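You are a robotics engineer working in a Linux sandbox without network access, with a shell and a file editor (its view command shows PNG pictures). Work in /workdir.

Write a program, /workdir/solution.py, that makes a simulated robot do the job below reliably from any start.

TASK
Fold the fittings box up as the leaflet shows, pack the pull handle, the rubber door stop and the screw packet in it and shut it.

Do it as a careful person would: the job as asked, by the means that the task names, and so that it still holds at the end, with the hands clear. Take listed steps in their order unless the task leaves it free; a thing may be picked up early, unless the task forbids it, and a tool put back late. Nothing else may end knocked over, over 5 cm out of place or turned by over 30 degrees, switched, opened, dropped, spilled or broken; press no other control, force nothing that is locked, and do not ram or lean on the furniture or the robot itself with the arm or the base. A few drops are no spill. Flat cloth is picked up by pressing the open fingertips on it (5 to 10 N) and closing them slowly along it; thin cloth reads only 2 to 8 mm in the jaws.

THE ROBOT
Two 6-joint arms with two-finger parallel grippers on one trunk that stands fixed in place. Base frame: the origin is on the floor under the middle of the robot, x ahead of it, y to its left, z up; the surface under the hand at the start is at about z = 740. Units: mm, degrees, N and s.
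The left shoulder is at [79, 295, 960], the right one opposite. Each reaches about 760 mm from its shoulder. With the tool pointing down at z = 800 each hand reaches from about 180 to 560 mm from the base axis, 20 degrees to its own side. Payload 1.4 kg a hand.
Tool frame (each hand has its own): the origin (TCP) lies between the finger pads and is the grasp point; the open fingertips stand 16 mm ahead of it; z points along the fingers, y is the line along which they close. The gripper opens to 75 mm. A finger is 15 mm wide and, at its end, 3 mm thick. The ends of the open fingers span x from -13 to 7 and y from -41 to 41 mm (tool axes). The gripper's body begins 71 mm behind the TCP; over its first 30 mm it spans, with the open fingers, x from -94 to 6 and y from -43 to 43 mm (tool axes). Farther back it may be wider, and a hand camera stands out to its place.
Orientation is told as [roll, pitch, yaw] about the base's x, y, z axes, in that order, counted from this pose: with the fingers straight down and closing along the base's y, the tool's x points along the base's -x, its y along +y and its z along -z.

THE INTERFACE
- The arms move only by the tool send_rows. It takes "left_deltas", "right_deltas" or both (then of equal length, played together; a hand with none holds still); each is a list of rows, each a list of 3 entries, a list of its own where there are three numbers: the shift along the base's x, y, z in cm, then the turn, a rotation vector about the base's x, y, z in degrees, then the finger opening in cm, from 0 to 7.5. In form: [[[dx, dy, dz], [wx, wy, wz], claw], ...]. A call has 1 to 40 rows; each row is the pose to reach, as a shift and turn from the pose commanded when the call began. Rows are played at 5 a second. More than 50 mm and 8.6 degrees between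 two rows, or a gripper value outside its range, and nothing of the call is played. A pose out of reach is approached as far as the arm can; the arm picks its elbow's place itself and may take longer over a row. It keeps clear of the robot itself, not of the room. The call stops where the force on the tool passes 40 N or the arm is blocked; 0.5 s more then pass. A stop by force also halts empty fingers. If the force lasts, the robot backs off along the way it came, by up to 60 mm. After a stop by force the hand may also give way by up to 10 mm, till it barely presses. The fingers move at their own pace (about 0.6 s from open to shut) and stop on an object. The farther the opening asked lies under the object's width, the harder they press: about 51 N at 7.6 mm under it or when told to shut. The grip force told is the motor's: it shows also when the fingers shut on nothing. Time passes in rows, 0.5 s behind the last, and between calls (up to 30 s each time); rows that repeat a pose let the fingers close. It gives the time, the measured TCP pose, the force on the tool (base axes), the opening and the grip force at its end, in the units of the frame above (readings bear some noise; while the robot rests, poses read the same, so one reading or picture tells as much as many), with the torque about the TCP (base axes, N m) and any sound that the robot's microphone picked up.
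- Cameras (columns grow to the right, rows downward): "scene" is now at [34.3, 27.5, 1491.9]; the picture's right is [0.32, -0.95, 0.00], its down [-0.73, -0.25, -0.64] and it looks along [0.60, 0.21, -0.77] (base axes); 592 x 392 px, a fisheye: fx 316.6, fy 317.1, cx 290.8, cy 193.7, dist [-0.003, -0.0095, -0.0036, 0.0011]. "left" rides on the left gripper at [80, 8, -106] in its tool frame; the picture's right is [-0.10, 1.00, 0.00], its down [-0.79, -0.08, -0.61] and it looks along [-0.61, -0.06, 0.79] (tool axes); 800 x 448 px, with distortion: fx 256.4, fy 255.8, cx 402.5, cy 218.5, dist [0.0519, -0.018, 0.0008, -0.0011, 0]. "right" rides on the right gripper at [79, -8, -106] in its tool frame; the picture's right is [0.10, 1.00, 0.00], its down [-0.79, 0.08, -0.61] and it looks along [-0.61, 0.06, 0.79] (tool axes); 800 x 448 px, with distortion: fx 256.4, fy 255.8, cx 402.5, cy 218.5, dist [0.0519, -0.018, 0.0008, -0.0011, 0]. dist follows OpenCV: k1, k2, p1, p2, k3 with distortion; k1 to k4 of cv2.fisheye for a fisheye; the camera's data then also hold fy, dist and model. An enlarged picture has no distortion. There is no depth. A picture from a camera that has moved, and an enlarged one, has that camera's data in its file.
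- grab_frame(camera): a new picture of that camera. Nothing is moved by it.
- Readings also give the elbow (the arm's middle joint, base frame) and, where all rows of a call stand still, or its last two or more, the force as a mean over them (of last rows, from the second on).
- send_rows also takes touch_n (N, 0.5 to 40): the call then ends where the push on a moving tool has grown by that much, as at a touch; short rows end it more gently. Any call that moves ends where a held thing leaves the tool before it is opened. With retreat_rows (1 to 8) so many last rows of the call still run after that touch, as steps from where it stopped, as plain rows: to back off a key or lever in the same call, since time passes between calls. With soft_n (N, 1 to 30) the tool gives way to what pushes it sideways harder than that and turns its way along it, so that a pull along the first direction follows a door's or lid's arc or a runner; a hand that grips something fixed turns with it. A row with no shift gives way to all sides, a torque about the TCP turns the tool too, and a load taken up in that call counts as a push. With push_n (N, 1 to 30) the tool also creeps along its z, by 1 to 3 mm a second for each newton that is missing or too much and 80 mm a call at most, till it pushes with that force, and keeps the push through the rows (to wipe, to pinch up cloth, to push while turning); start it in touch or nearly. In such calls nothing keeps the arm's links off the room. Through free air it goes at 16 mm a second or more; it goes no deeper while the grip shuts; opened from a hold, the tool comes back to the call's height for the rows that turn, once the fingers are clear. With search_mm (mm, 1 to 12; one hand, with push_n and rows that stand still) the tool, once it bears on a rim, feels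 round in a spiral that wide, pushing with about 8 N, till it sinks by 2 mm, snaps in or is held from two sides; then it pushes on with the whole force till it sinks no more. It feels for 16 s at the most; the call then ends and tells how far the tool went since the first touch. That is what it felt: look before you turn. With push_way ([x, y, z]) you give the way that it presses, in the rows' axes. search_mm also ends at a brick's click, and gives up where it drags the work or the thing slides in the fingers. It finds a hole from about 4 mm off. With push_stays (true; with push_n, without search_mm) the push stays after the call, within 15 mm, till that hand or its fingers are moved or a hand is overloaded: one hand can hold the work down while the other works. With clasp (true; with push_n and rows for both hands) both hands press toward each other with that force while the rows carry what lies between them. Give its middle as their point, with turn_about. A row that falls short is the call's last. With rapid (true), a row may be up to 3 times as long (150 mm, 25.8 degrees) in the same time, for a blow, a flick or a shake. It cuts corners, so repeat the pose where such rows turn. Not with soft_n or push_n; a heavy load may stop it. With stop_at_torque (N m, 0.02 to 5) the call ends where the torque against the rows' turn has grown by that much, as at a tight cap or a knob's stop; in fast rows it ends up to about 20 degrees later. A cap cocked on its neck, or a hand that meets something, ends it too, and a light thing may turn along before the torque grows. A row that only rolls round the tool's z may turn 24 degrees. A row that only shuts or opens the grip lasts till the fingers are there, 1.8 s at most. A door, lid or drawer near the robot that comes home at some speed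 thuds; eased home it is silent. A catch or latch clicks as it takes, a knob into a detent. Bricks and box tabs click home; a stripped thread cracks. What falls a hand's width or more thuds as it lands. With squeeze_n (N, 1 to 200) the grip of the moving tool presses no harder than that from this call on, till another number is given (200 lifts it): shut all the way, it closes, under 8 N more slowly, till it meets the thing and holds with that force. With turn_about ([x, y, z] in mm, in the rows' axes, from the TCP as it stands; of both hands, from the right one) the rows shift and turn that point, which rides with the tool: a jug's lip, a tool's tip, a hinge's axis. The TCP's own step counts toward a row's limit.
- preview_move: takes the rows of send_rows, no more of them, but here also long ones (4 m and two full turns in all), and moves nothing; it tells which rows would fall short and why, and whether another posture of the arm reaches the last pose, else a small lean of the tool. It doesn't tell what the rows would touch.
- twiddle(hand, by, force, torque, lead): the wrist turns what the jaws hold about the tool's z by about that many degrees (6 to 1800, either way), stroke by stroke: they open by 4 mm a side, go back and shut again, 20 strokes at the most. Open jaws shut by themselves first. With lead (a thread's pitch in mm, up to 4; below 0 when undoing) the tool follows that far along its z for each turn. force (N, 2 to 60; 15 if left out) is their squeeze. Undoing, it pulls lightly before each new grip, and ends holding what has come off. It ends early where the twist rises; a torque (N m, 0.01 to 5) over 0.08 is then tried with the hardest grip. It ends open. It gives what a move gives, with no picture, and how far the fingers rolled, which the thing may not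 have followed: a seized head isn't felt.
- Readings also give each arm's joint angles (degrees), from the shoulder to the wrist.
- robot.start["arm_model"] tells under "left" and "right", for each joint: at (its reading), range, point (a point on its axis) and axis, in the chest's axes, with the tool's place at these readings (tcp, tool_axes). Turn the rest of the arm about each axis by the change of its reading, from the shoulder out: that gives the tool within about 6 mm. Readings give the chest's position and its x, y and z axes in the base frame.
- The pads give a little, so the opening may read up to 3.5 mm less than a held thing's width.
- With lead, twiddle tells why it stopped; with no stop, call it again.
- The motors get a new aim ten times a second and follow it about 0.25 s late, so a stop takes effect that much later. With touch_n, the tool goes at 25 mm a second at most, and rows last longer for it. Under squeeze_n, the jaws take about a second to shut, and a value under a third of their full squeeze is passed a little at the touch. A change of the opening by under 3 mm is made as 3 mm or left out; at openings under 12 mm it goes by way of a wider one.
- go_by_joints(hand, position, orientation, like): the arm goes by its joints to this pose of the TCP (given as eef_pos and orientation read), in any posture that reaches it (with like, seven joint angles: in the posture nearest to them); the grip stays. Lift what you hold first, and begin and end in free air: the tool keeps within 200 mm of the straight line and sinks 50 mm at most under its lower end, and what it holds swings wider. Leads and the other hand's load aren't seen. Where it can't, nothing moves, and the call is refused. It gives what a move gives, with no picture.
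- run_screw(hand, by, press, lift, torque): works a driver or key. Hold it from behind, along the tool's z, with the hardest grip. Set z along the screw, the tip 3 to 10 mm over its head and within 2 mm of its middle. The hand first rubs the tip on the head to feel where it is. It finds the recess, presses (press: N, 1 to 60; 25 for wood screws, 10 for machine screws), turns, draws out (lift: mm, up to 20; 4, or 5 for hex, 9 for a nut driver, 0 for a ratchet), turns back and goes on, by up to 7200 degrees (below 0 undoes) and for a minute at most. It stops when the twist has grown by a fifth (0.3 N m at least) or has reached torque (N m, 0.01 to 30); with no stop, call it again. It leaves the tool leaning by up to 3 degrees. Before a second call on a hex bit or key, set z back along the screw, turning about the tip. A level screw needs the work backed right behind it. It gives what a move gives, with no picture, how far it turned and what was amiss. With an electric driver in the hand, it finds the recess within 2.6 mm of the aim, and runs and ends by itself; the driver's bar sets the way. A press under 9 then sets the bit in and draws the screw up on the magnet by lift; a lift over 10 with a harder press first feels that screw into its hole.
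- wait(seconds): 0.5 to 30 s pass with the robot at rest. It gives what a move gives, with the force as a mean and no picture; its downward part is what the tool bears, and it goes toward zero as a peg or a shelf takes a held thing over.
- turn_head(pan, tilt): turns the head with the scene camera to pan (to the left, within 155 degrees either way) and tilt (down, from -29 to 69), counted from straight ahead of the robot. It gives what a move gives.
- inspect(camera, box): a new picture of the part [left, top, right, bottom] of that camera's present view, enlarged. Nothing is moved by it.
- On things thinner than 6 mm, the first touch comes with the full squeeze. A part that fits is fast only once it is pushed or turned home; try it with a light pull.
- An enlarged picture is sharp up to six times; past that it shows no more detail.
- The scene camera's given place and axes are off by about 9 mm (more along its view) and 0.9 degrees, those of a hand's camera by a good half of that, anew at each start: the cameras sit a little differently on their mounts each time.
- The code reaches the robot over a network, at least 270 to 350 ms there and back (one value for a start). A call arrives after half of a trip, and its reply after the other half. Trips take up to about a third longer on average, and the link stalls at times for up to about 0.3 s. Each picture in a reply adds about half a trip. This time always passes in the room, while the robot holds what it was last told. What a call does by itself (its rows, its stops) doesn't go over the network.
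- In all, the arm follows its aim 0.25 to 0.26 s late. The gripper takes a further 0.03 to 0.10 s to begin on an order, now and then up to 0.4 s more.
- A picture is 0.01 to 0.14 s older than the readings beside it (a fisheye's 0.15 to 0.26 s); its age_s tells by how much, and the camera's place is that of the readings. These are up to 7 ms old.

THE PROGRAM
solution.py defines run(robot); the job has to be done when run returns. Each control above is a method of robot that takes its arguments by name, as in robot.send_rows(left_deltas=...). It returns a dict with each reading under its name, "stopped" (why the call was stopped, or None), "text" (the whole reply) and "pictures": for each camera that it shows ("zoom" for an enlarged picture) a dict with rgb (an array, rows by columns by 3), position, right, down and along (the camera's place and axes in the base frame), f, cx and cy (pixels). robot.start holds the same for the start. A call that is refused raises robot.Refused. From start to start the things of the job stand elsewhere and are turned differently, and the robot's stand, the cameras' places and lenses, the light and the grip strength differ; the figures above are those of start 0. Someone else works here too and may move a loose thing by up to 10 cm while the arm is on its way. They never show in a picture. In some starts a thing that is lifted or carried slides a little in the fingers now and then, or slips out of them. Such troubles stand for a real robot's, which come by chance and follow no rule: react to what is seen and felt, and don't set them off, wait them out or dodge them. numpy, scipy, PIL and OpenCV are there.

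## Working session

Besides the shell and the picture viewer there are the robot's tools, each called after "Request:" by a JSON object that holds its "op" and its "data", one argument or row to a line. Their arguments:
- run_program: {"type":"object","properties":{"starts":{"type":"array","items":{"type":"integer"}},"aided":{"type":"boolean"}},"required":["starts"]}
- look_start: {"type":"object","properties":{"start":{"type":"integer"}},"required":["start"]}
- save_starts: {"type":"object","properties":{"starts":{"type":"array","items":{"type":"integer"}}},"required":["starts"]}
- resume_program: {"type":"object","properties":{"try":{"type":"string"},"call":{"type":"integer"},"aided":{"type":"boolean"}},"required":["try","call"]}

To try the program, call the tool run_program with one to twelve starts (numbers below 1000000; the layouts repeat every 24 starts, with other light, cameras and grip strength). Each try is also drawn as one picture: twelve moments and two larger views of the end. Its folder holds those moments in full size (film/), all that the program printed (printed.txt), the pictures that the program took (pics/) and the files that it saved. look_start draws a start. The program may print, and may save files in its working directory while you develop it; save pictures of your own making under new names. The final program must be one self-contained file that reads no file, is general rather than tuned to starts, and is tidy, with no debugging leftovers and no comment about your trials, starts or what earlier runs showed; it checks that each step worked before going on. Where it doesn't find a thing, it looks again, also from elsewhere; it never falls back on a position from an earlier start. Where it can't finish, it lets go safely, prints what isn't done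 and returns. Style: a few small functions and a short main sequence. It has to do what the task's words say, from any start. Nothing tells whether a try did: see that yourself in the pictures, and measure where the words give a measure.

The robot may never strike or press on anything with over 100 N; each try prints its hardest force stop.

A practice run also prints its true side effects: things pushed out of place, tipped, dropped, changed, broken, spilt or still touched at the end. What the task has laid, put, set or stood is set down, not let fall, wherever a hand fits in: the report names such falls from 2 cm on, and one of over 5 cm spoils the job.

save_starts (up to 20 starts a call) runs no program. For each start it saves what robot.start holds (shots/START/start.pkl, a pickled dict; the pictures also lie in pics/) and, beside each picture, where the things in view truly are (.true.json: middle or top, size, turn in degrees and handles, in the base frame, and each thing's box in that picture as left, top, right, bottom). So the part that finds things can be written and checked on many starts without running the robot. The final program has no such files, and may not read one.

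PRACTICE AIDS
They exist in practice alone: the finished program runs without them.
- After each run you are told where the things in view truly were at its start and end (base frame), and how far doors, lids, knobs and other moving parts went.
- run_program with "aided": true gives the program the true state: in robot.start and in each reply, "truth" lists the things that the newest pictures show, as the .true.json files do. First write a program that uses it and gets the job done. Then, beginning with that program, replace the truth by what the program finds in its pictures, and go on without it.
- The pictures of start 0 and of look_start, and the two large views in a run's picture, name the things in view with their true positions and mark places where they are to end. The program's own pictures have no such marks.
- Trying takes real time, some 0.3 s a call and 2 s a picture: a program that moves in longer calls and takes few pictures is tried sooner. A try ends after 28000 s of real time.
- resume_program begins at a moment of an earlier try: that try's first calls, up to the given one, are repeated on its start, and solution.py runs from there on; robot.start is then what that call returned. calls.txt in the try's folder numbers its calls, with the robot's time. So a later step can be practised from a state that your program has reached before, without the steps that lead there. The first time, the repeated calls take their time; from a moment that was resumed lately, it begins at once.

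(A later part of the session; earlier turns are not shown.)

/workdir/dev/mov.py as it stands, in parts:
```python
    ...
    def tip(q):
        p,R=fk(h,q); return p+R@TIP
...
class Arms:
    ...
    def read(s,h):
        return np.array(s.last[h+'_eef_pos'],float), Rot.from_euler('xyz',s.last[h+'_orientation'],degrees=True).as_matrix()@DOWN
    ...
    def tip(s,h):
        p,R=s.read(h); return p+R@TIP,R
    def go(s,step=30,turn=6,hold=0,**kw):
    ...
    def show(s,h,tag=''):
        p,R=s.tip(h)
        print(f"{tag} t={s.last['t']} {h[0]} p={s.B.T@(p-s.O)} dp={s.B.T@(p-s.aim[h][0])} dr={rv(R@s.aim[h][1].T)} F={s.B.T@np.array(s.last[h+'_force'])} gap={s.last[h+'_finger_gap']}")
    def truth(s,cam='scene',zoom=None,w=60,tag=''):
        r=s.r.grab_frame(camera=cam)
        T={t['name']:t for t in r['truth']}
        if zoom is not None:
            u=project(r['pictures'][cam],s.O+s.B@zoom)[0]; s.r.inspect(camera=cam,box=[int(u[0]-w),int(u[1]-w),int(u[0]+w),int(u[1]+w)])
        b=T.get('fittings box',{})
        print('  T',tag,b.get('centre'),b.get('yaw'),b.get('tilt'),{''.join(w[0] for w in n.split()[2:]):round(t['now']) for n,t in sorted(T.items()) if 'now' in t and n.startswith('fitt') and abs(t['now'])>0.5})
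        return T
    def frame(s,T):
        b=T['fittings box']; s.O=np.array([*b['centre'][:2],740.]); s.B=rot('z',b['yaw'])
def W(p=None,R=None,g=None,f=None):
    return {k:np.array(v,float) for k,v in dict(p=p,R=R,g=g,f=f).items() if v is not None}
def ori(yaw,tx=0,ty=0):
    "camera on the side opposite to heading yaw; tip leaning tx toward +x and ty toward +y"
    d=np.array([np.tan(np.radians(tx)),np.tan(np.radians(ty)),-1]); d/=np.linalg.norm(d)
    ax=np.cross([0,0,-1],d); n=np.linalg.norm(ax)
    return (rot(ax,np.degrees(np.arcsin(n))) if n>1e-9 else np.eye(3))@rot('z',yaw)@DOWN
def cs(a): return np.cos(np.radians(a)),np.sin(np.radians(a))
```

View /workdir/m.png

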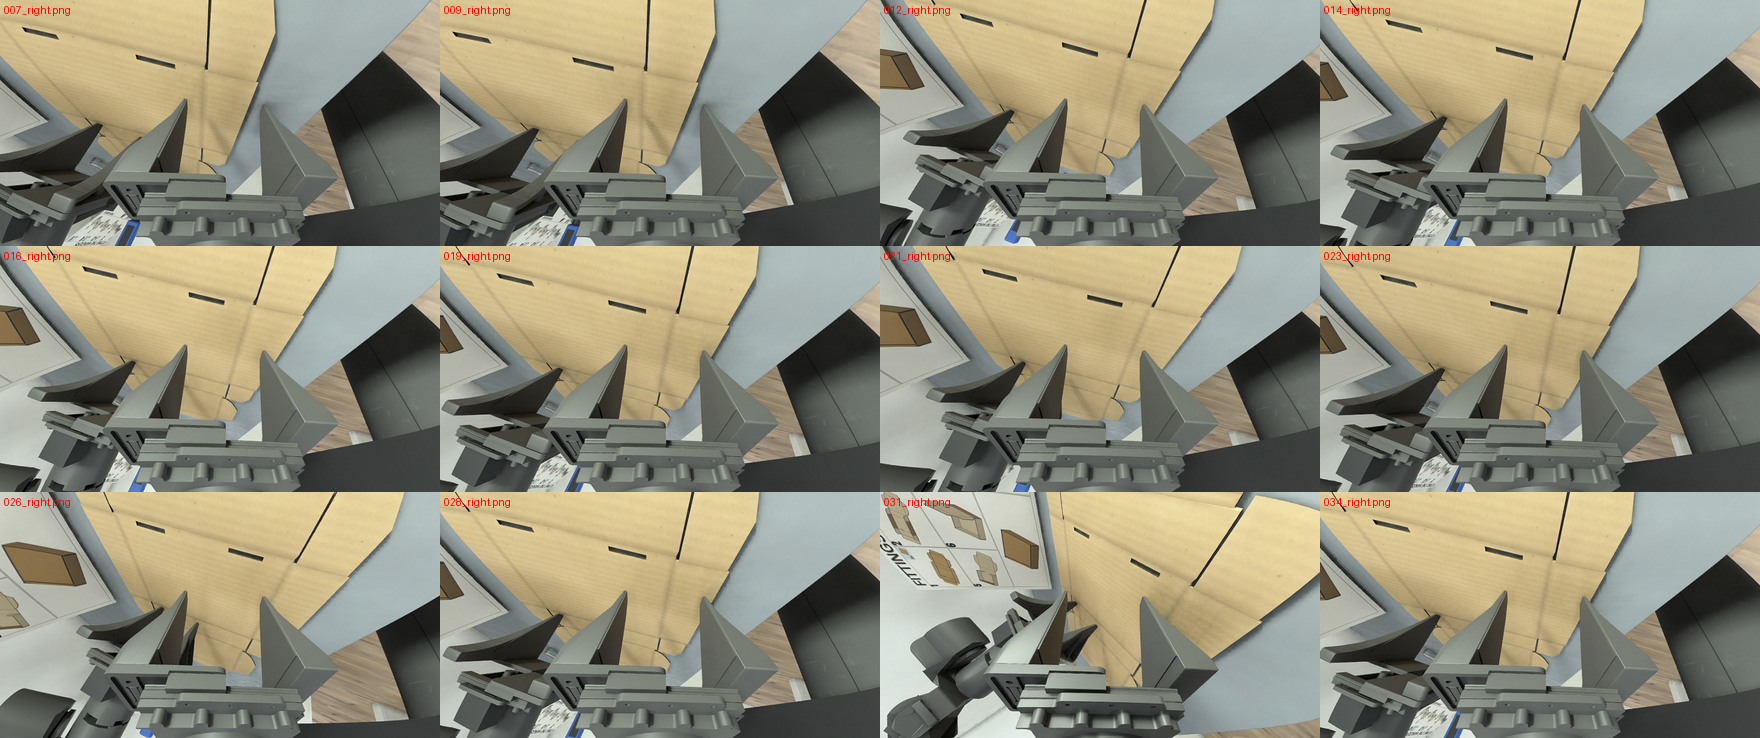

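```bash
cd /workdir/dev; cat >> mov.py <<'E'
import os
_out=None
def print(*a):
    global _out
    _out=_out or open('out.txt','w'); _out.write(' '.join(map(str,a))+'\n'); _out.flush()
def startno(): return int(os.getcwd().split('start')[-1].split('_')[0])
E
cat > e3.py <<'E'
def run(robot):
    tx,F=[(12,4),(25,4),(40,4),(20,7)][startno()//24]
    print('variant',tx,F)
    b=Arms(robot); robot.turn_head(pan=-10,tilt=65); b.frame(b.truth())
    def fing(p,R,**k): return W(np.array(p)-R@[0,37.5,0],R,**k)
    def at():
        p,R=b.tip('right'); return b.B.T@(p+R@[0,37.5,0]-b.O)
    R=ori(90,tx,10)
    b.go(left=W([0,70,100],ori(-70,0,-25),75),right=fing([-165,-40,100],R,g=75))
    b.go(left=W([40,50,25],ori(-90,0,-25)),right=fing([-165,-40,25],R))
    b.go(step=8,left=[W([40,50,2]),W(f=[0,0,-20])],right=[fing([-165,-40,-6],R)])
    z0=at()[2]; print('down',at())
    b.go(right=fing([-163,-40,z0+1],R)); print(at())
    for k in range(12):
        b.go(step=2,right=fing([min(-160+4*k,-148),-40,z0+1+1.5*k],R,f=[min(F,k*F/3),0,0])); print(k,at(),b.last['right_force'])
        if at()[2]>z0+8: break
    b.truth('right')
    def arc(a,r): c,s=cs(a); return [-101.5-r*c-2*s,-40,z0+r*s]
    b.go(step=4,right=[fing(arc(a,r),R,f=[f,0,0]) for a,r,f in ((25,44,F/2),(30,38,1),(40,36,0))]); print(at())
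    if b.truth('right')['fittings box left side']['now']<10: return
    for top in (60,90,120,150):
        b.go(step=14,right=[fing(arc(a,36),ori(90,max(tx,a-100),15)) for a in range(40,top+1,10)]); print(top,at(),b.last['right_force']); b.truth('right')
        b.go(step=14,right=[fing(arc(a,36),ori(90,max(tx,a-100),15)) for a in range(top,19,-10)]); b.truth('right')
    robot.wait(seconds=10); b.truth('scene',zoom=[0,0,0])
E
cd ..; cat dev/base.py dev/mov.py dev/e3.py > solution.py
```

```text
(no output)
```

Request:
{"op": "run_program", "data": {
  "starts": [12,36,60,84],
  "aided": true
}}

```text
start 12: the program ran to its end; ended at 22 s after 13 calls; force stops 0; side effects: fit box is still touched; picture: runs/008_start12/film.png
truly, at the start (base frame, mm): fittings box middle [447.0, -42.0, 741.0], turned 2.0 degrees; pull handle middle [635.0, 328.0, 750.0], turned 116.0 degrees; fittings box inside top [447.0, -41.0, 743.0], turned 2.0 degrees; rubber door stop middle [421.0, 350.0, 750.0], turned -3.0 degrees; screw packet middle [433.0, -299.0, 750.0], turned 149.0 degrees; fittings box left lid wing middle [324.0, 153.0, 741.0], turned to 0.0 degrees (shut 90.0, open 0.0); fittings box left side middle [321.0, -47.0, 741.0], turned to 0.0 degrees (shut 90.0, open 0.0); fittings box left back ear middle [317.0, 54.0, 741.0], turned to 0.0 degrees (shut 90.0, open 0.0); fittings box left front ear middle [325.0, -149.0, 741.0], turned to -0.0 degrees (shut 90.0, open 0.0); fittings box lid middle [440.0, 155.0, 741.0], turned to 0.0 degrees (shut 90.0, open 0.0); fittings box lid flap middle [436.0, 246.0, 741.0], turned to 0.0 degrees (shut 90.0, open 0.0); fittings box back wall middle [443.0, 59.0, 741.0], turned to -0.0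 degrees (shut 90.0, open 0.0); fittings box front wall middle [451.0, -144.0, 741.0], turned to -0.0 degrees (shut 90.0, open 0.0); fittings box wall top middle [452.0, -171.0, 741.0], turned to -0.0 degrees (shut 90.0, open 0.0); fittings box inner wall middle [453.0, -199.0, 741.0], turned to -0.0 degrees (shut 90.0, open 0.0); fittings box right lid wing middle [555.0, 162.0, 741.0], turned to 0.0 degrees (shut 90.0, open 0.0)
truly, at the end (base frame, mm): fittings box middle [447.0, -43.0, 741.0], turned 2.0 degrees; pull handle middle [635.0, 328.0, 750.0], turned 116.0 degrees; fittings box inside top [447.0, -41.0, 743.0], turned 2.0 degrees; rubber door stop middle [421.0, 350.0, 750.0], turned -3.0 degrees; screw packet middle [433.0, -299.0, 750.0], turned 149.0 degrees; fittings box back wall middle [444.0, 59.0, 741.0], turned to 0.0 degrees (shut 90.0, open 0.0); fittings box left side middle [321.0, -47.0, 742.0], turned to -0.0 degrees (shut 90.0, open 0.0); fittings box left front ear middle [325.0, -150.0, 742.0], turned to 0.0 degrees (shut 90.0, open 0.0); fittings box right back ear middle [570.0, 63.0, 741.0], turned to 0.0 degrees (shut 90.0, open 0.0); fittings box right side middle [574.0, -38.0, 741.0], turned to 0.0 degrees (shut 90.0, open 0.0); fittings box front wall middle [451.0, -144.0, 742.0], turned to -0.0 degrees (shut 90.0, open 0.0); fittings box lid middle [440.0, 155.0, 742.0], turned to -0.0 degrees (shut 90.0, open 0.0); fittings box wall top middle [452.0, -172.0, 742.0], turned to -0.0 degrees (shut 90.0, open 0.0); fittings box left back ear middle [318.0, 53.0, 742.0], turned to 0.0 degrees (shut 90.0, open 0.0); fittings box right lid wing middle [556.0, 162.0, 741.0], turned to 0.0 degrees (shut 90.0, open 0.0); fittings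 box inner wall middle [453.0, -199.0, 742.0], turned to -0.0 degrees (shut 90.0, open 0.0)
truly, parts that move: fittings box left lid wing turns from 90 (shut) to 0 (open) degrees: 0 at the start, 0 to 0 on the way, 0 at the end; fittings box left side turns from 90 (shut) to 0 (open) degrees: 0 at the start, 0 to 0 on the way, -0 at the end; fittings box left back ear turns from 90 (shut) to 0 (open) degrees: 0 at the start, 0 to 0 on the way, 0 at the end; fittings box left front ear turns from 90 (shut) to 0 (open) degrees: -0 at the start, -0 to -0 on the way, 0 at the end; fittings box lid turns from 90 (shut) to 0 (open) degrees: 0 at the start, 0 to 0 on the way, -0 at the end; fittings box lid flap turns from 90 (shut) to 0 (open) degrees: 0 at the start, 0 to 0 on the way, 0 at the end; fittings box back wall turns from 90 (shut) to 0 (open) degrees: -0 at the start, -0 to -0 on the way, 0 at the end; fittings box front wall turns from 90 (shut) to 0 (open) degrees: -0 at the start, -0 to -0 on the way, -0 at the end

start 36: the program ran to its end; ended at 23 s after 13 calls; force stops 0; side effects: fit box is still touched; picture: runs/008_start36/film.png
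truly, at the start (base frame, mm): fittings box middle [447.0, -42.0, 741.0], turned 2.0 degrees; pull handle middle [635.0, 328.0, 750.0], turned 116.0 degrees; fittings box inside top [447.0, -41.0, 743.0], turned 2.0 degrees; rubber door stop middle [421.0, 350.0, 750.0], turned -3.0 degrees; screw packet middle [433.0, -299.0, 750.0], turned 149.0 degrees; fittings box left front ear middle [325.0, -149.0, 741.0], turned to -0.0 degrees (shut 90.0, open 0.0); fittings box left side middle [321.0, -47.0, 741.0], turned to 0.0 degrees (shut 90.0, open 0.0); fittings box lid flap middle [436.0, 246.0, 741.0], turned to 0.0 degrees (shut 90.0, open 0.0); fittings box left lid wing middle [324.0, 153.0, 741.0], turned to 0.0 degrees (shut 90.0, open 0.0); fittings box lid middle [440.0, 155.0, 741.0], turned to 0.0 degrees (shut 90.0, open 0.0); fittings box front wall middle [451.0, -144.0, 741.0], turned to -0.0 degrees (shut 90.0, open 0.0); fittings box wall top middle [452.0, -171.0, 741.0], turned to -0.0 degrees (shut 90.0, open 0.0); fittings box left back ear middle [317.0, 54.0, 741.0], turned to 0.0 degrees (shut 90.0, open 0.0); fittings box inner wall middle [453.0, -199.0, 741.0], turned to -0.0 degrees (shut 90.0, open 0.0); fittings box back wall middle [443.0, 59.0, 741.0], turned to -0.0 degrees (shut 90.0, open 0.0); fittings box right lid wing middle [555.0, 162.0, 741.0], turned to 0.0 degrees (shut 90.0, open 0.0)
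truly, at the end (base frame, mm): fittings box middle [448.0, -42.0, 741.0], turned 2.0 degrees; pull handle middle [635.0, 328.0, 750.0], turned 116.0 degrees; fittings box inside top [447.0, -41.0, 743.0], turned 2.0 degrees; rubber door stop middle [421.0, 350.0, 750.0], turned -3.0 degrees; screw packet middle [433.0, -299.0, 750.0], turned 149.0 degrees; fittings box back wall middle [444.0, 59.0, 741.0], turned to 0.0 degrees (shut 90.0, open 0.0); fittings box left side middle [321.0, -47.0, 742.0], turned to -0.0 degrees (shut 90.0, open 0.0); fittings box left front ear middle [325.0, -149.0, 742.0], turned to 0.0 degrees (shut 90.0, open 0.0); fittings box right back ear middle [570.0, 63.0, 742.0], turned to 0.0 degrees (shut 90.0, open 0.0); fittings box right side middle [574.0, -38.0, 741.0], turned to 0.0 degrees (shut 90.0, open 0.0); fittings box front wall middle [451.0, -144.0, 742.0], turned to -0.0 degrees (shut 90.0, open 0.0); fittings box lid middle [440.0, 155.0, 742.0], turned to -0.0 degrees (shut 90.0, open 0.0); fittings box wall top middle [452.0, -171.0, 742.0], turned to -0.0 degrees (shut 90.0, open 0.0); fittings box left back ear middle [318.0, 54.0, 742.0], turned to 0.0 degrees (shut 90.0, open 0.0); fittings box right lid wing middle [556.0, 162.0, 741.0], turned to 0.0 degrees (shut 90.0, open 0.0); fittings box inner wall middle [453.0, -199.0, 742.0], turned to -0.0 degrees (shut 90.0, open 0.0)
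truly, parts that move: fittings box left front ear turns from 90 (shut) to 0 (open) degrees: -0 at the start, -0 to -0 on the way, 0 at the end; fittings box left side turns from 90 (shut) to 0 (open) degrees: 0 at the start, 0 to 0 on the way, -0 at the end; fittings box lid flap turns from 90 (shut) to 0 (open) degrees: 0 at the start, 0 to 0 on the way, 0 at the end; fittings box left lid wing turns from 90 (shut) to 0 (open) degrees: 0 at the start, 0 to 0 on the way, 0 at the end; fittings box lid turns from 90 (shut) to 0 (open) degrees: 0 at the start, 0 to 0 on the way, -0 at the end; fittings box front wall turns from 90 (shut) to 0 (open) degrees: -0 at the start, -0 to -0 on the way, -0 at the end; fittings box wall top turns from 90 (shut) to 0 (open) degrees: -0 at the start, -0 to -0 on the way, -0 at the end; fittings box left back ear turns from 90 (shut) to 0 (open) degrees: 0 at the start, 0 to 0 on the way, 0 at the end

start 60: the program ran to its end; ended at 25 s after 15 calls; force stops 0; side effects: fit box is still touched; picture: runs/008_start60/film.png
truly, at the start (base frame, mm): fittings box middle [447.0, -42.0, 741.0], turned 2.0 degrees; pull handle middle [635.0, 328.0, 750.0], turned 116.0 degrees; fittings box inside top [447.0, -41.0, 743.0], turned 2.0 degrees; rubber door stop middle [421.0, 350.0, 750.0], turned -3.0 degrees; screw packet middle [433.0, -299.0, 750.0], turned 149.0 degrees; fittings box left lid wing middle [324.0, 153.0, 741.0], turned to 0.0 degrees (shut 90.0, open 0.0); fittings box lid middle [440.0, 155.0, 741.0], turned to 0.0 degrees (shut 90.0, open 0.0); fittings box lid flap middle [436.0, 246.0, 741.0], turned to 0.0 degrees (shut 90.0, open 0.0); fittings box left back ear middle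 [317.0, 54.0, 741.0], turned to 0.0 degrees (shut 90.0, open 0.0); fittings box back wall middle [443.0, 59.0, 741.0], turned to -0.0 degrees (shut 90.0, open 0.0); fittings box right lid wing middle [555.0, 162.0, 741.0], turned to 0.0 degrees (shut 90.0, open 0.0); fittings box left side middle [321.0, -47.0, 741.0], turned to 0.0 degrees (shut 90.0, open 0.0); fittings box right back ear middle [569.0, 63.0, 741.0], turned to 0.0 degrees (shut 90.0, open 0.0); hanger screw middle [420.0, 503.0, 762.0], turned 0.0 degrees; fittings box right side middle [573.0, -38.0, 741.0], turned to 0.0 degrees (shut 90.0, open 0.0); fittings box left front ear middle [325.0, -149.0, 741.0], turned to -0.0 degrees (shut 90.0, open 0.0)
truly, at the end (base frame, mm): fittings box middle [447.0, -43.0, 741.0], turned 2.0 degrees; pull handle middle [635.0, 328.0, 750.0], turned 116.0 degrees; fittings box inside top [447.0, -41.0, 743.0], turned 2.0 degrees; rubber door stop middle [421.0, 350.0, 750.0], turned -3.0 degrees; screw packet middle [433.0, -299.0, 750.0], turned 149.0 degrees; fittings box back wall middle [444.0, 59.0, 741.0], turned to 0.0 degrees (shut 90.0, open 0.0); fittings box left side middle [321.0, -47.0, 742.0], turned to -0.0 degrees (shut 90.0, open 0.0); fittings box left front ear middle [325.0, -150.0, 742.0], turned to 0.0 degrees (shut 90.0, open 0.0); fittings box right back ear middle [570.0, 63.0, 741.0], turned to 0.0 degrees (shut 90.0, open 0.0); fittings box right side middle [574.0, -38.0, 741.0], turned to 0.0 degrees (shut 90.0, open 0.0); fittings box lid middle [440.0, 155.0, 742.0], turned to -0.0 degrees (shut 90.0, open 0.0); fittings box front wall middle [451.0, -144.0, 742.0], turned to -0.0 degrees (shut 90.0, open 0.0); fittings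 box wall top middle [452.0, -172.0, 742.0], turned to -0.0 degrees (shut 90.0, open 0.0); fittings box left back ear middle [318.0, 53.0, 742.0], turned to 0.0 degrees (shut 90.0, open 0.0); fittings box right lid wing middle [556.0, 162.0, 741.0], turned to 0.0 degrees (shut 90.0, open 0.0); fittings box inner wall middle [453.0, -199.0, 742.0], turned to -0.0 degrees (shut 90.0, open 0.0)
truly, parts that move: fittings box left lid wing turns from 90 (shut) to 0 (open) degrees: 0 at the start, 0 to 0 on the way, 0 at the end; fittings box lid turns from 90 (shut) to 0 (open) degrees: 0 at the start, 0 to 0 on the way, -0 at the end; fittings box lid flap turns from 90 (shut) to 0 (open) degrees: 0 at the start, 0 to 0 on the way, 0 at the end; fittings box left back ear turns from 90 (shut) to 0 (open) degrees: 0 at the start, 0 to 0 on the way, 0 at the end; fittings box back wall turns from 90 (shut) to 0 (open) degrees: -0 at the start, -0 to -0 on the way, 0 at the end; fittings box right lid wing turns from 90 (shut) to 0 (open) degrees: 0 at the start, 0 to 0 on the way, 0 at the end; fittings box left side turns from 90 (shut) to 0 (open) degrees: 0 at the start, 0 to 0 on the way, -0 at the end; fittings box right back ear turns from 90 (shut) to 0 (open) degrees: 0 at the start, 0 to 0 on the way, 0 at the end

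start 84: the program ran to its end; ended at 24 s after 12 calls; force stops 0; side effects: fit box is still touched; picture: runs/008_start84/film.png
truly, at the start (base frame, mm): fittings box middle [447.0, -42.0, 741.0], turned 2.0 degrees; pull handle middle [635.0, 328.0, 750.0], turned 116.0 degrees; fittings box inside top [447.0, -41.0, 743.0], turned 2.0 degrees; rubber door stop middle [421.0, 350.0, 750.0], turned -3.0 degrees; screw packet middle [433.0, -299.0, 750.0], turned 149.0 degrees; hanger screw middle [420.0, 553.0, 762.0], turned 0.0 degrees; hanger screw middle [420.0, 528.0, 762.0], turned 0.0 degrees; hanger screw middle [420.0, 578.0, 762.0], turned 0.0 degrees; hanger screw middle [420.0, 503.0, 762.0], turned 0.0 degrees; screw block middle [420.0, 540.0, 750.0], turned -90.0 degrees; hub cap middle [350.0, 655.0, 745.0], turned 0.0 degrees; electric cross screwdriver middle [534.0, 520.0, 899.0], turned -90.0 degrees; fittings box left front ear middle [325.0, -149.0, 741.0], turned to -0.0 degrees (shut 90.0, open 0.0); fittings box left side middle [321.0, -47.0, 741.0], turned to 0.0 degrees (shut 90.0, open 0.0); way bar (green end pushed in: it drives in; red: o middle [529.0, 520.0, 848.0], slid to 5.0 (shut -5.0, open 5.0); hub cap middle [350.0, 710.0, 745.0], turned 0.0 degrees
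truly, at the end (base frame, mm): fittings box middle [447.0, -43.0, 741.0], turned 2.0 degrees; fittings box inside top [447.0, -41.0, 743.0], turned 2.0 degrees; rubber door stop middle [421.0, 350.0, 750.0], turned -3.0 degrees; fittings box back wall middle [444.0, 59.0, 741.0], turned to 0.0 degrees (shut 90.0, open 0.0); fittings box left side middle [321.0, -47.0, 742.0], turned to -0.0 degrees (shut 90.0, open 0.0); fittings box left front ear middle [325.0, -150.0, 742.0], turned to -0.0 degrees (shut 90.0, open 0.0); fittings box right back ear middle [570.0, 63.0, 741.0], turned to 0.0 degrees (shut 90.0, open 0.0); fittings box right side middle [574.0, -38.0, 741.0], turned to 0.0 degrees (shut 90.0, open 0.0); fittings box front wall middle [451.0, -144.0, 742.0], turned to -0.0 degrees (shut 90.0, open 0.0); fittings box lid middle [440.0, 155.0, 742.0], turned to -0.0 degrees (shut 90.0, open 0.0); fittings box wall top middle [452.0, -172.0, 742.0], turned to -0.0 degrees (shut 90.0, open 0.0); fittings box left back ear middle [318.0, 53.0, 742.0], turned to 0.0 degrees (shut 90.0, open 0.0); fittings box right lid wing middle [556.0, 162.0, 741.0], turned to 0.0 degrees (shut 90.0, open 0.0); fittings box inner wall middle [453.0, -199.0, 742.0], turned to -0.0 degrees (shut 90.0, open 0.0); fittings box right front ear middle [577.0, -140.0, 742.0], turned to -0.0 degrees (shut 90.0, open 0.0); fittings box left lid wing middle [325.0, 153.0, 742.0], turned to -0.0 degrees (shut 90.0, open 0.0)
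truly, parts that move: fittings box left front ear turns from 90 (shut) to 0 (open) degrees: -0 at the start, -0 to -0 on the way, -0 at the end; fittings box left side turns from 90 (shut) to 0 (open) degrees: 0 at the start, 0 to 0 on the way, -0 at the end; way bar (green end pushed in: it drives in; red: o slides from -5 (shut) to 5 (open) mm: 5 at the start, 5 to 5 on the way, 5 at the end; fittings box back wall turns from 90 (shut) to 0 (open) degrees: -0 at the start, -0 to -0 on the way, 0 at the end; fittings box lid turns from 90 (shut) to 0 (open) degrees: 0 at the start, 0 to 0 on the way, -0 at the end; fittings box right back ear turns from 90 (shut) to 0 (open) degrees: 0 at the start, 0 to 0 on the way, 0 at the end; fittings box left back ear turns from 90 (shut) to 0 (open) degrees: 0 at the start, 0 to 0 on the way, 0 at the end; fittings box right side turns from 90 (shut) to 0 (open) degrees: 0 at the start, 0 to 0 on the way, 0 at the end
```

```bash
cd /workdir; cat runs/008*/out.txt
```

```text
variant 12 4
  T  [447.0, -42.0, 741.0] 2.0 0 {}
down [-170.8  -44.4    0.1]
[-168.4  -42.9    2.1]
0 [-165.4  -41.5    0.8] [-4.6, -3.5, 4.2]
1 [-155.1  -42.2    2.4] [-3.1, -1.5, 1.8]
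2 [-145.2  -40.3    5.3] [-1.7, -2.0, 1.8]
3 [-134.3  -36.5    8.7] [-3.7, -1.9, 1.0]
  T  [447.0, -43.0, 741.0] 2.0 0 {}
[-133.1  -40.8   21.3]
  T  [447.0, -43.0, 741.0] 2.0 0 {}
variant 25 4
  T  [447.0, -42.0, 741.0] 2.0 0 {}
down [-169.4  -44.7   -0.2]
[-168.7  -44.8    1. ]
0 [-164.3  -43.3    0.6] [-6.4, -3.0, 7.8]
1 [-158.6  -44.3    1.1] [-3.2, -2.3, 1.8]
2 [-146.3  -38.4    5.7] [-2.4, -2.2, 1.5]
3 [-137.1  -36.6    9.5] [-1.6, -1.5, 1.7]
  T  [447.0, -42.0, 741.0] 2.0 0 {}
[-131.3  -39.9   22.6]
  T  [448.0, -42.0, 741.0] 2.0 0 {}
variant 40 4
  T  [447.0, -42.0, 741.0] 2.0 0 {}
down [-169.1  -46.9   -1. ]
[-168.4  -46.5   -0.2]
0 [-168.4  -46.8   -0.6] [-12.7, -4.3, 13.1]
1 [-167.7  -47.1   -0.3] [-12.7, -2.6, 11.5]
2 [-167.   -47.2   -0.1] [-15.3, -2.2, 13.5]
3 [-166.4  -47.6    0.1] [-18.4, -2.0, 15.2]
4 [-166.2  -47.6    0.2] [-18.8, -2.5, 16.5]
5 [-130.5  -34.    18.9] [-0.5, 0.1, -1.9]
  T  [447.0, -43.0, 741.0] 2.0 0 {}
[-131.3  -39.9   21.2]
  T  [447.0, -43.0, 741.0] 2.0 0 {}
variant 20 7
  T  [447.0, -42.0, 741.0] 2.0 0 {}
down [-170.1  -43.7   -0. ]
[-168.1  -44.9    1.3]
0 [-165.1  -42.9    0.5] [-6.8, -3.7, 7.2]
1 [-153.5  -40.8    2.6] [-1.9, -2.3, 0.8]
2 [-132.8  -36.5    9.9] [-2.1, -2.2, -0.1]
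  T  [447.0, -43.0, 741.0] 2.0 0 {}
[-132.1  -39.4   22. ]
  T  [447.0, -43.0, 741.0] 2.0 0 {}
```

```bash
cd /workdir/dev; cat > e3.py <<'E'
def run(robot):
    tx,F=[(12,5),(25,5),(40,4),(20,7)][startno()//24]
    print('variant',tx,F)
    b=Arms(robot); robot.turn_head(pan=-10,tilt=65); b.frame(b.truth())
    def fing(p,R,**k): return W(np.array(p)-R@[0,37.5,0],R,**k)
    def at():
        p,R=b.tip('right'); return b.B.T@(p+R@[0,37.5,0]-b.O)
    def arc(a,r): c,s=cs(a); return [-101.5-r*c-2*s,-40,z0+r*s]
    R=ori(90,tx,10)
    b.go(left=W([0,70,100],ori(-70,0,-25),75),right=fing([-165,-40,100],R,g=75))
    b.go(left=W([40,50,25],ori(-90,0,-25)),right=fing([-165,-40,25],R))
    b.go(step=8,left=[W([40,50,2]),W(f=[0,0,-20])])
    for x in (-153,-150,-147):
        b.go(right=fing([x,-40,15],R))
        b.go(step=4,right=fing([x,-40,-4],R))
        z0=at()[2]; print('down',x,at())
        b.truth('right')
        for k in range(14):
            b.go(step=2,right=fing([x+2,-40,z0-4+2*k],R,f=[F,0,0])); print(k,at(),b.last['right_force'])
            if at()[2]>z0+8: break
        b.truth('right')
        b.go(step=4,right=[fing(arc(a,r),R,f=[f,0,0]) for a,r,f in ((25,44,F/2),(30,38,1),(40,36,0))]); print(at())
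        if b.truth('right')['fittings box left side']['now']>10: break
    else: return
    for top in (60,90,120,150):
        b.go(step=14,right=[fing(arc(a,36),ori(90,max(tx,a-100),15)) for a in range(40,top+1,10)]); print(top,at(),b.last['right_force']); b.truth('right')
        b.go(step=14,right=[fing(arc(a,36),ori(90,max(tx,a-100),15)) for a in range(top,19,-10)]); b.truth('right')
    robot.wait(seconds=10); b.truth('scene',zoom=[0,0,0])
E
cd ..; cat dev/base.py dev/mov.py dev/e3.py > solution.py
```

```text
(no output)
```

Request:
{"op": "run_program", "data": {
  "starts": [12,36],
  "aided": true
}}

```text
start 12: the program ran to its end; ended at 68 s after 51 calls; force stops 0; side effects: fit box is still touched; picture: runs/009_start12/film.png
truly, at the start (base frame, mm): fittings box middle [447.0, -42.0, 741.0], turned 2.0 degrees; pull handle middle [635.0, 328.0, 750.0], turned 116.0 degrees; fittings box inside top [447.0, -41.0, 743.0], turned 2.0 degrees; rubber door stop middle [421.0, 350.0, 750.0], turned -3.0 degrees; screw packet middle [433.0, -299.0, 750.0], turned 149.0 degrees; fittings box left lid wing middle [324.0, 153.0, 741.0], turned to 0.0 degrees (shut 90.0, open 0.0); fittings box left side middle [321.0, -47.0, 741.0], turned to 0.0 degrees (shut 90.0, open 0.0); fittings box left back ear middle [317.0, 54.0, 741.0], turned to 0.0 degrees (shut 90.0, open 0.0); fittings box left front ear middle [325.0, -149.0, 741.0], turned to -0.0 degrees (shut 90.0, open 0.0); fittings box lid middle [440.0, 155.0, 741.0], turned to 0.0 degrees (shut 90.0, open 0.0); fittings box lid flap middle [436.0, 246.0, 741.0], turned to 0.0 degrees (shut 90.0, open 0.0); fittings box back wall middle [443.0, 59.0, 741.0],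 turned to -0.0 degrees (shut 90.0, open 0.0); fittings box front wall middle [451.0, -144.0, 741.0], turned to -0.0 degrees (shut 90.0, open 0.0); fittings box wall top middle [452.0, -171.0, 741.0], turned to -0.0 degrees (shut 90.0, open 0.0); fittings box inner wall middle [453.0, -199.0, 741.0], turned to -0.0 degrees (shut 90.0, open 0.0); fittings box right lid wing middle [555.0, 162.0, 741.0], turned to 0.0 degrees (shut 90.0, open 0.0)
truly, at the end (base frame, mm): fittings box middle [452.0, -43.0, 741.0], turned 2.0 degrees; pull handle middle [635.0, 328.0, 750.0], turned 116.0 degrees; fittings box inside top [452.0, -41.0, 743.0], turned 2.0 degrees; rubber door stop middle [421.0, 350.0, 750.0], turned -3.0 degrees; screw packet middle [433.0, -299.0, 750.0], turned 149.0 degrees; fittings box back wall middle [448.0, 58.0, 741.0], turned to 0.0 degrees (shut 90.0, open 0.0); fittings box left side middle [326.0, -49.0, 742.0], turned to 0.7 degrees (shut 90.0, open 0.0); fittings box left front ear middle [331.0, -151.0, 742.0], turned to 0.0 degrees (shut 90.0, open 0.0); fittings box right back ear middle [574.0, 63.0, 742.0], turned to 0.0 degrees (shut 90.0, open 0.0); fittings box right side middle [578.0, -38.0, 742.0], turned to 0.0 degrees (shut 90.0, open 0.0); fittings box front wall middle [457.0, -144.0, 742.0], turned to 0.0 degrees (shut 90.0, open 0.0); fittings box lid middle [444.0, 154.0, 742.0], turned to -0.0 degrees (shut 90.0, open 0.0); fittings box wall top middle [458.0, -172.0, 742.0], turned to 0.0 degrees (shut 90.0, open 0.0); fittings box left back ear middle [322.0, 52.0, 742.0], turned to 0.0 degrees (shut 90.0, open 0.0); fittings box right lid wing middle [559.0, 162.0, 742.0], turned to 0.0 degrees (shut 90.0, open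 0.0); fittings box inner wall middle [459.0, -200.0, 742.0], turned to 0.0 degrees (shut 90.0, open 0.0)
truly, parts that move: fittings box left lid wing turns from 90 (shut) to 0 (open) degrees: 0 at the start, 0 to 0 on the way, 0 at the end; fittings box left side turns from 90 (shut) to 0 (open) degrees: 0 at the start, 0 to 7.1 on the way, 0.7 at the end; fittings box left back ear turns from 90 (shut) to 0 (open) degrees: 0 at the start, 0 to 0 on the way, 0 at the end; fittings box left front ear turns from 90 (shut) to 0 (open) degrees: -0 at the start, -0 to -0 on the way, 0 at the end; fittings box lid turns from 90 (shut) to 0 (open) degrees: 0 at the start, 0 to 0 on the way, -0 at the end; fittings box lid flap turns from 90 (shut) to 0 (open) degrees: 0 at the start, 0 to 0 on the way, 0 at the end; fittings box back wall turns from 90 (shut) to 0 (open) degrees: -0 at the start, -0 to -0 on the way, 0 at the end; fittings box front wall turns from 90 (shut) to 0 (open) degrees: -0 at the start, -0 to -0 on the way, 0 at the end

start 36: the program ran to its end; ended at 63 s after 44 calls; force stops 0; side effects: fit box is still touched; picture: runs/009_start36/film.png
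truly, at the start (base frame, mm): fittings box middle [447.0, -42.0, 741.0], turned 2.0 degrees; pull handle middle [635.0, 328.0, 750.0], turned 116.0 degrees; fittings box inside top [447.0, -41.0, 743.0], turned 2.0 degrees; rubber door stop middle [421.0, 350.0, 750.0], turned -3.0 degrees; screw packet middle [433.0, -299.0, 750.0], turned 149.0 degrees; fittings box left front ear middle [325.0, -149.0, 741.0], turned to -0.0 degrees (shut 90.0, open 0.0); fittings box left side middle [321.0, -47.0, 741.0], turned to 0.0 degrees (shut 90.0, open 0.0); fittings box lid flap middle [436.0, 246.0, 741.0], turned to 0.0 degrees (shut 90.0, open 0.0); fittings box left lid wing middle [324.0, 153.0, 741.0], turned to 0.0 degrees (shut 90.0, open 0.0); fittings box lid middle [440.0, 155.0, 741.0], turned to 0.0 degrees (shut 90.0, open 0.0); fittings box front wall middle [451.0, -144.0, 741.0], turned to -0.0 degrees (shut 90.0, open 0.0); fittings box wall top middle [452.0, -171.0, 741.0], turned to -0.0 degrees (shut 90.0, open 0.0); fittings box left back ear middle [317.0, 54.0, 741.0], turned to 0.0 degrees (shut 90.0, open 0.0); fittings box inner wall middle [453.0, -199.0, 741.0], turned to -0.0 degrees (shut 90.0, open 0.0); fittings box back wall middle [443.0, 59.0, 741.0], turned to -0.0 degrees (shut 90.0, open 0.0); fittings box right lid wing middle [555.0, 162.0, 741.0], turned to 0.0 degrees (shut 90.0, open 0.0)
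truly, at the end (base frame, mm): fittings box middle [453.0, -44.0, 741.0], turned 3.0 degrees; pull handle middle [635.0, 328.0, 750.0], turned 116.0 degrees; fittings box inside top [453.0, -42.0, 743.0], turned 3.0 degrees; rubber door stop middle [421.0, 350.0, 750.0], turned -3.0 degrees; screw packet middle [433.0, -299.0, 750.0], turned 149.0 degrees; fittings box back wall middle [447.0, 57.0, 742.0], turned to 0.0 degrees (shut 90.0, open 0.0); fittings box left side middle [327.0, -50.0, 742.0], turned to 0.9 degrees (shut 90.0, open 0.0); fittings box left front ear middle [332.0, -153.0, 742.0], turned to -0.0 degrees (shut 90.0, open 0.0); fittings box right back ear middle [573.0, 63.0, 742.0], turned to 0.0 degrees (shut 90.0, open 0.0); fittings box right side middle [579.0, -37.0, 742.0], turned to 0.0 degrees (shut 90.0, open 0.0); fittings box front wall middle [458.0, -145.0, 742.0], turned to 0.0 degrees (shut 90.0, open 0.0); fittings box lid middle [442.0, 153.0, 742.0], turned to -0.0 degrees (shut 90.0, open 0.0); fittings box left back ear middle [322.0, 50.0, 742.0], turned to 0.0 degrees (shut 90.0, open 0.0); fittings box wall top middle [459.0, -173.0, 742.0], turned to 0.0 degrees (shut 90.0, open 0.0); fittings box right lid wing middle [558.0, 162.0, 742.0], turned to 0.0 degrees (shut 90.0, open 0.0); fittings box inner wall middle [461.0, -200.0, 742.0], turned to 0.0 degrees (shut 90.0, open 0.0)
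truly, parts that move: fittings box left front ear turns from 90 (shut) to 0 (open) degrees: -0 at the start, -0 to -0 on the way, -0 at the end; fittings box left side turns from 90 (shut) to 0 (open) degrees: 0 at the start, 0 to 3.3 on the way, 0.9 at the end; fittings box lid flap turns from 90 (shut) to 0 (open) degrees: 0 at the start, 0 to 0 on the way, 0 at the end; fittings box left lid wing turns from 90 (shut) to 0 (open) degrees: 0 at the start, 0 to 0 on the way, 0 at the end; fittings box lid turns from 90 (shut) to 0 (open) degrees: 0 at the start, 0 to 0 on the way, -0 at the end; fittings box front wall turns from 90 (shut) to 0 (open) degrees: -0 at the start, -0 to -0 on the way, 0 at the end; fittings box wall top turns from 90 (shut) to 0 (open) degrees: -0 at the start, -0 to -0 on the way, 0 at the end; fittings box left back ear turns from 90 (shut) to 0 (open) degrees: 0 at the start, 0 to 0 on the way, 0 at the end
```

```bash
cd /workdir; cat runs/009*/out.txt
```

```text
variant 12 5
  T  [447.0, -42.0, 741.0] 2.0 0 {}
down -153 [-155.5  -42.1    0.3]
  T  [447.0, -42.0, 741.0] 2.0 0 {}
0 [-153.7  -42.2    0.8] [-10.0, -1.9, 7.6]
1 [-150.8  -42.     1.1] [-8.5, -3.0, 5.0]
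2 [-150.9  -41.7    1.2] [-7.8, -4.6, 4.1]
3 [-150.5  -41.4    2.1] [-4.0, -2.9, -1.7]
4 [-150.4  -41.5    2.6] [-3.1, -1.9, -4.5]
5 [-150.4  -41.6    3.9] [-3.6, -2.2, -4.1]
6 [-149.9  -41.3    4.5] [-3.0, -1.5, -4.1]
7 [-149.5  -41.4    6.4] [-3.7, -1.4, -3.8]
8 [-128.8  -27.2   20.9] [0.3, 0.5, -1.7]
  T  [449.0, -43.0, 741.0] 2.0 0 {'ls': 1}
[-131.4  -40.2   22.1]
  T  [449.0, -43.0, 741.0] 2.0 0 {'ls': 1}
down -150 [-154.1  -42.     0.4]
  T  [449.0, -43.0, 741.0] 2.0 0 {'ls': 1}
0 [-149.3  -44.1    0.8] [-8.4, -2.4, 6.0]
1 [-149.3  -43.6    0.8] [-5.6, -2.8, 6.8]
2 [-149.4  -43.4    0.9] [-6.9, -3.2, 7.0]
3 [-148.6  -43.3    2. ] [-1.6, 0.1, -2.5]
4 [-148.2  -43.2    2.3] [-3.2, -1.2, -2.7]
5 [-148.3  -43.5    2.9] [-2.6, -1.7, -3.7]
6 [-148.4  -43.3    4.1] [-4.3, -2.2, -3.6]
7 [-148.1  -43.1    6.1] [-2.7, -1.9, -4.7]
8 [-147.9  -43.1    7.8] [-3.5, -0.8, -5.2]
9 [-125.8  -26.8   22.8] [-0.7, 0.2, -2.7]
  T  [451.0, -43.0, 741.0] 2.0 0 {}
[-131.6  -40.2   22.2]
  T  [451.0, -43.0, 741.0] 2.0 0 {}
down -147 [-150.4  -43.4    0.5]
  T  [451.0, -43.0, 741.0] 2.0 0 {}
0 [-148.2  -43.9    0.5] [-9.4, -3.2, 8.1]
1 [-148.2  -43.9    0.5] [-6.1, -0.9, 8.7]
2 [-148.   -43.7    0.8] [-4.6, 0.0, 8.0]
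3 [-147.   -43.5    2.1] [-1.1, 2.0, -0.6]
4 [-146.8  -43.4    2.2] [-0.7, 1.0, -1.5]
5 [-146.5  -43.6    3.1] [-3.1, -1.7, -3.1]
6 [-146.5  -43.4    4.2] [-2.9, -1.3, -4.1]
7 [-146.3  -43.2    5.7] [-4.3, -1.5, -5.0]
8 [-123.4  -27.    20.8] [-0.6, -0.1, -1.8]
  T  [452.0, -43.0, 741.0] 3.0 0 {'ls': 1}
[-132.   -40.3   20.8]
  T  [452.0, -43.0, 741.0] 2.0 0 {'ls': 1}
variant 25 5
  T  [447.0, -42.0, 741.0] 2.0 0 {}
down -153 [-153.7  -43.6   -0. ]
  T  [447.0, -42.0, 741.0] 2.0 0 {}
0 [-152.   -43.3    0.5] [-10.6, -4.5, 12.3]
1 [-152.1  -43.4    0.5] [-7.3, 0.4, 12.4]
2 [-152.   -43.5    0.5] [-7.1, 1.1, 11.5]
3 [-150.5  -43.3    1.7] [-2.4, 0.8, -2.3]
4 [-150.4  -43.4    2.1] [-1.1, 2.3, -3.2]
5 [-137.1  -32.2   13.4] [-0.6, 1.2, -2.0]
  T  [449.0, -43.0, 741.0] 3.0 0 {'ls': 1}
[-130.2  -39.6   22.6]
  T  [449.0, -43.0, 741.0] 3.0 0 {'ls': 1}
down -150 [-153.5  -45.2   -0.1]
  T  [449.0, -43.0, 741.0] 3.0 0 {'ls': 1}
0 [-150.3  -46.1    0.4] [-11.4, -4.1, 11.0]
1 [-149.   -45.6    0.4] [-11.1, -3.5, 10.5]
2 [-148.8  -45.5    0.5] [-10.8, -4.3, 8.8]
3 [-148.   -45.4    1.8] [-6.2, -1.2, -1.7]
4 [-147.9  -45.2    2. ] [-3.8, -1.6, -3.3]
5 [-148.1  -45.6    3.5] [-3.6, -1.4, -4.1]
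6 [-133.3  -30.    16.9] [-0.8, 0.7, -2.2]
  T  [450.0, -43.0, 741.0] 3.0 0 {'ls': 1}
[-131.5  -39.7   22.6]
  T  [450.0, -43.0, 741.0] 3.0 0 {'ls': 1}
down -147 [-151.3  -42.8    0. ]
  T  [451.0, -43.0, 741.0] 3.0 0 {'ls': 1}
0 [-147.2  -44.3    0.5] [-12.3, -3.9, 11.2]
1 [-147.2  -43.9    0.7] [-9.6, -4.8, 9.2]
2 [-146.9  -43.9    0.8] [-9.2, -3.9, 7.1]
3 [-146.1  -44.     1.7] [-5.3, -2.1, -1.2]
4 [-145.8  -43.9    2.1] [-3.4, -2.1, -2.4]
5 [-145.9  -44.     2.9] [-2.7, -2.5, -4.6]
6 [-145.6  -43.6    4.1] [-3.9, -1.0, -5.0]
7 [-128.3  -28.1   20.1] [0.0, -0.3, -1.6]
  T  [453.0, -44.0, 741.0] 3.0 0 {'ls': 1}
[-129.2  -37.9   23.9]
  T  [453.0, -44.0, 741.0] 3.0 0 {'ls': 1}
```

```bash
cd /workdir/dev; python3 - <<'E'
s=open('e3.py').read()
s=s.replace("[(12,5),(25,5),","[(12,11),(20,14),").replace("f=[0,0,-20]","f=[-3,0,-26]").replace("z0-4+2*k","z0-4+3*k").replace("if at()[2]>z0+8: break","if at()[2]>z0+14: break").replace("((25,44,F/2),(30,38,1),(40,36,0))","((35,50,F/2),(45,50,F/2))")
s=s[:s.index("    for top in")]+'''    def arc2(a,r,f): c,s=cs(a); return fing(arc(a,r),ori(90,max(25,a-100),15),f=[f*s,0,f*c])
    a0=40
    for top in (60,90,120,150):
        b.go(step=14,right=[arc2(a,36,4) for a in range(a0,top+1,10)]); print(top,at(),b.last['right_force']); b.show('right'); b.truth('right')
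        b.go(step=14,right=[arc2(a,36,0) for a in range(top,19,-10)]); b.truth('right'); a0=20
    robot.wait(seconds=20); b.truth('scene',zoom=[0,0,0])
'''
open('e3.py','w').write(s)
E
cd ..; cat dev/base.py dev/mov.py dev/e3.py > solution.py
```

```text
(no output)
```

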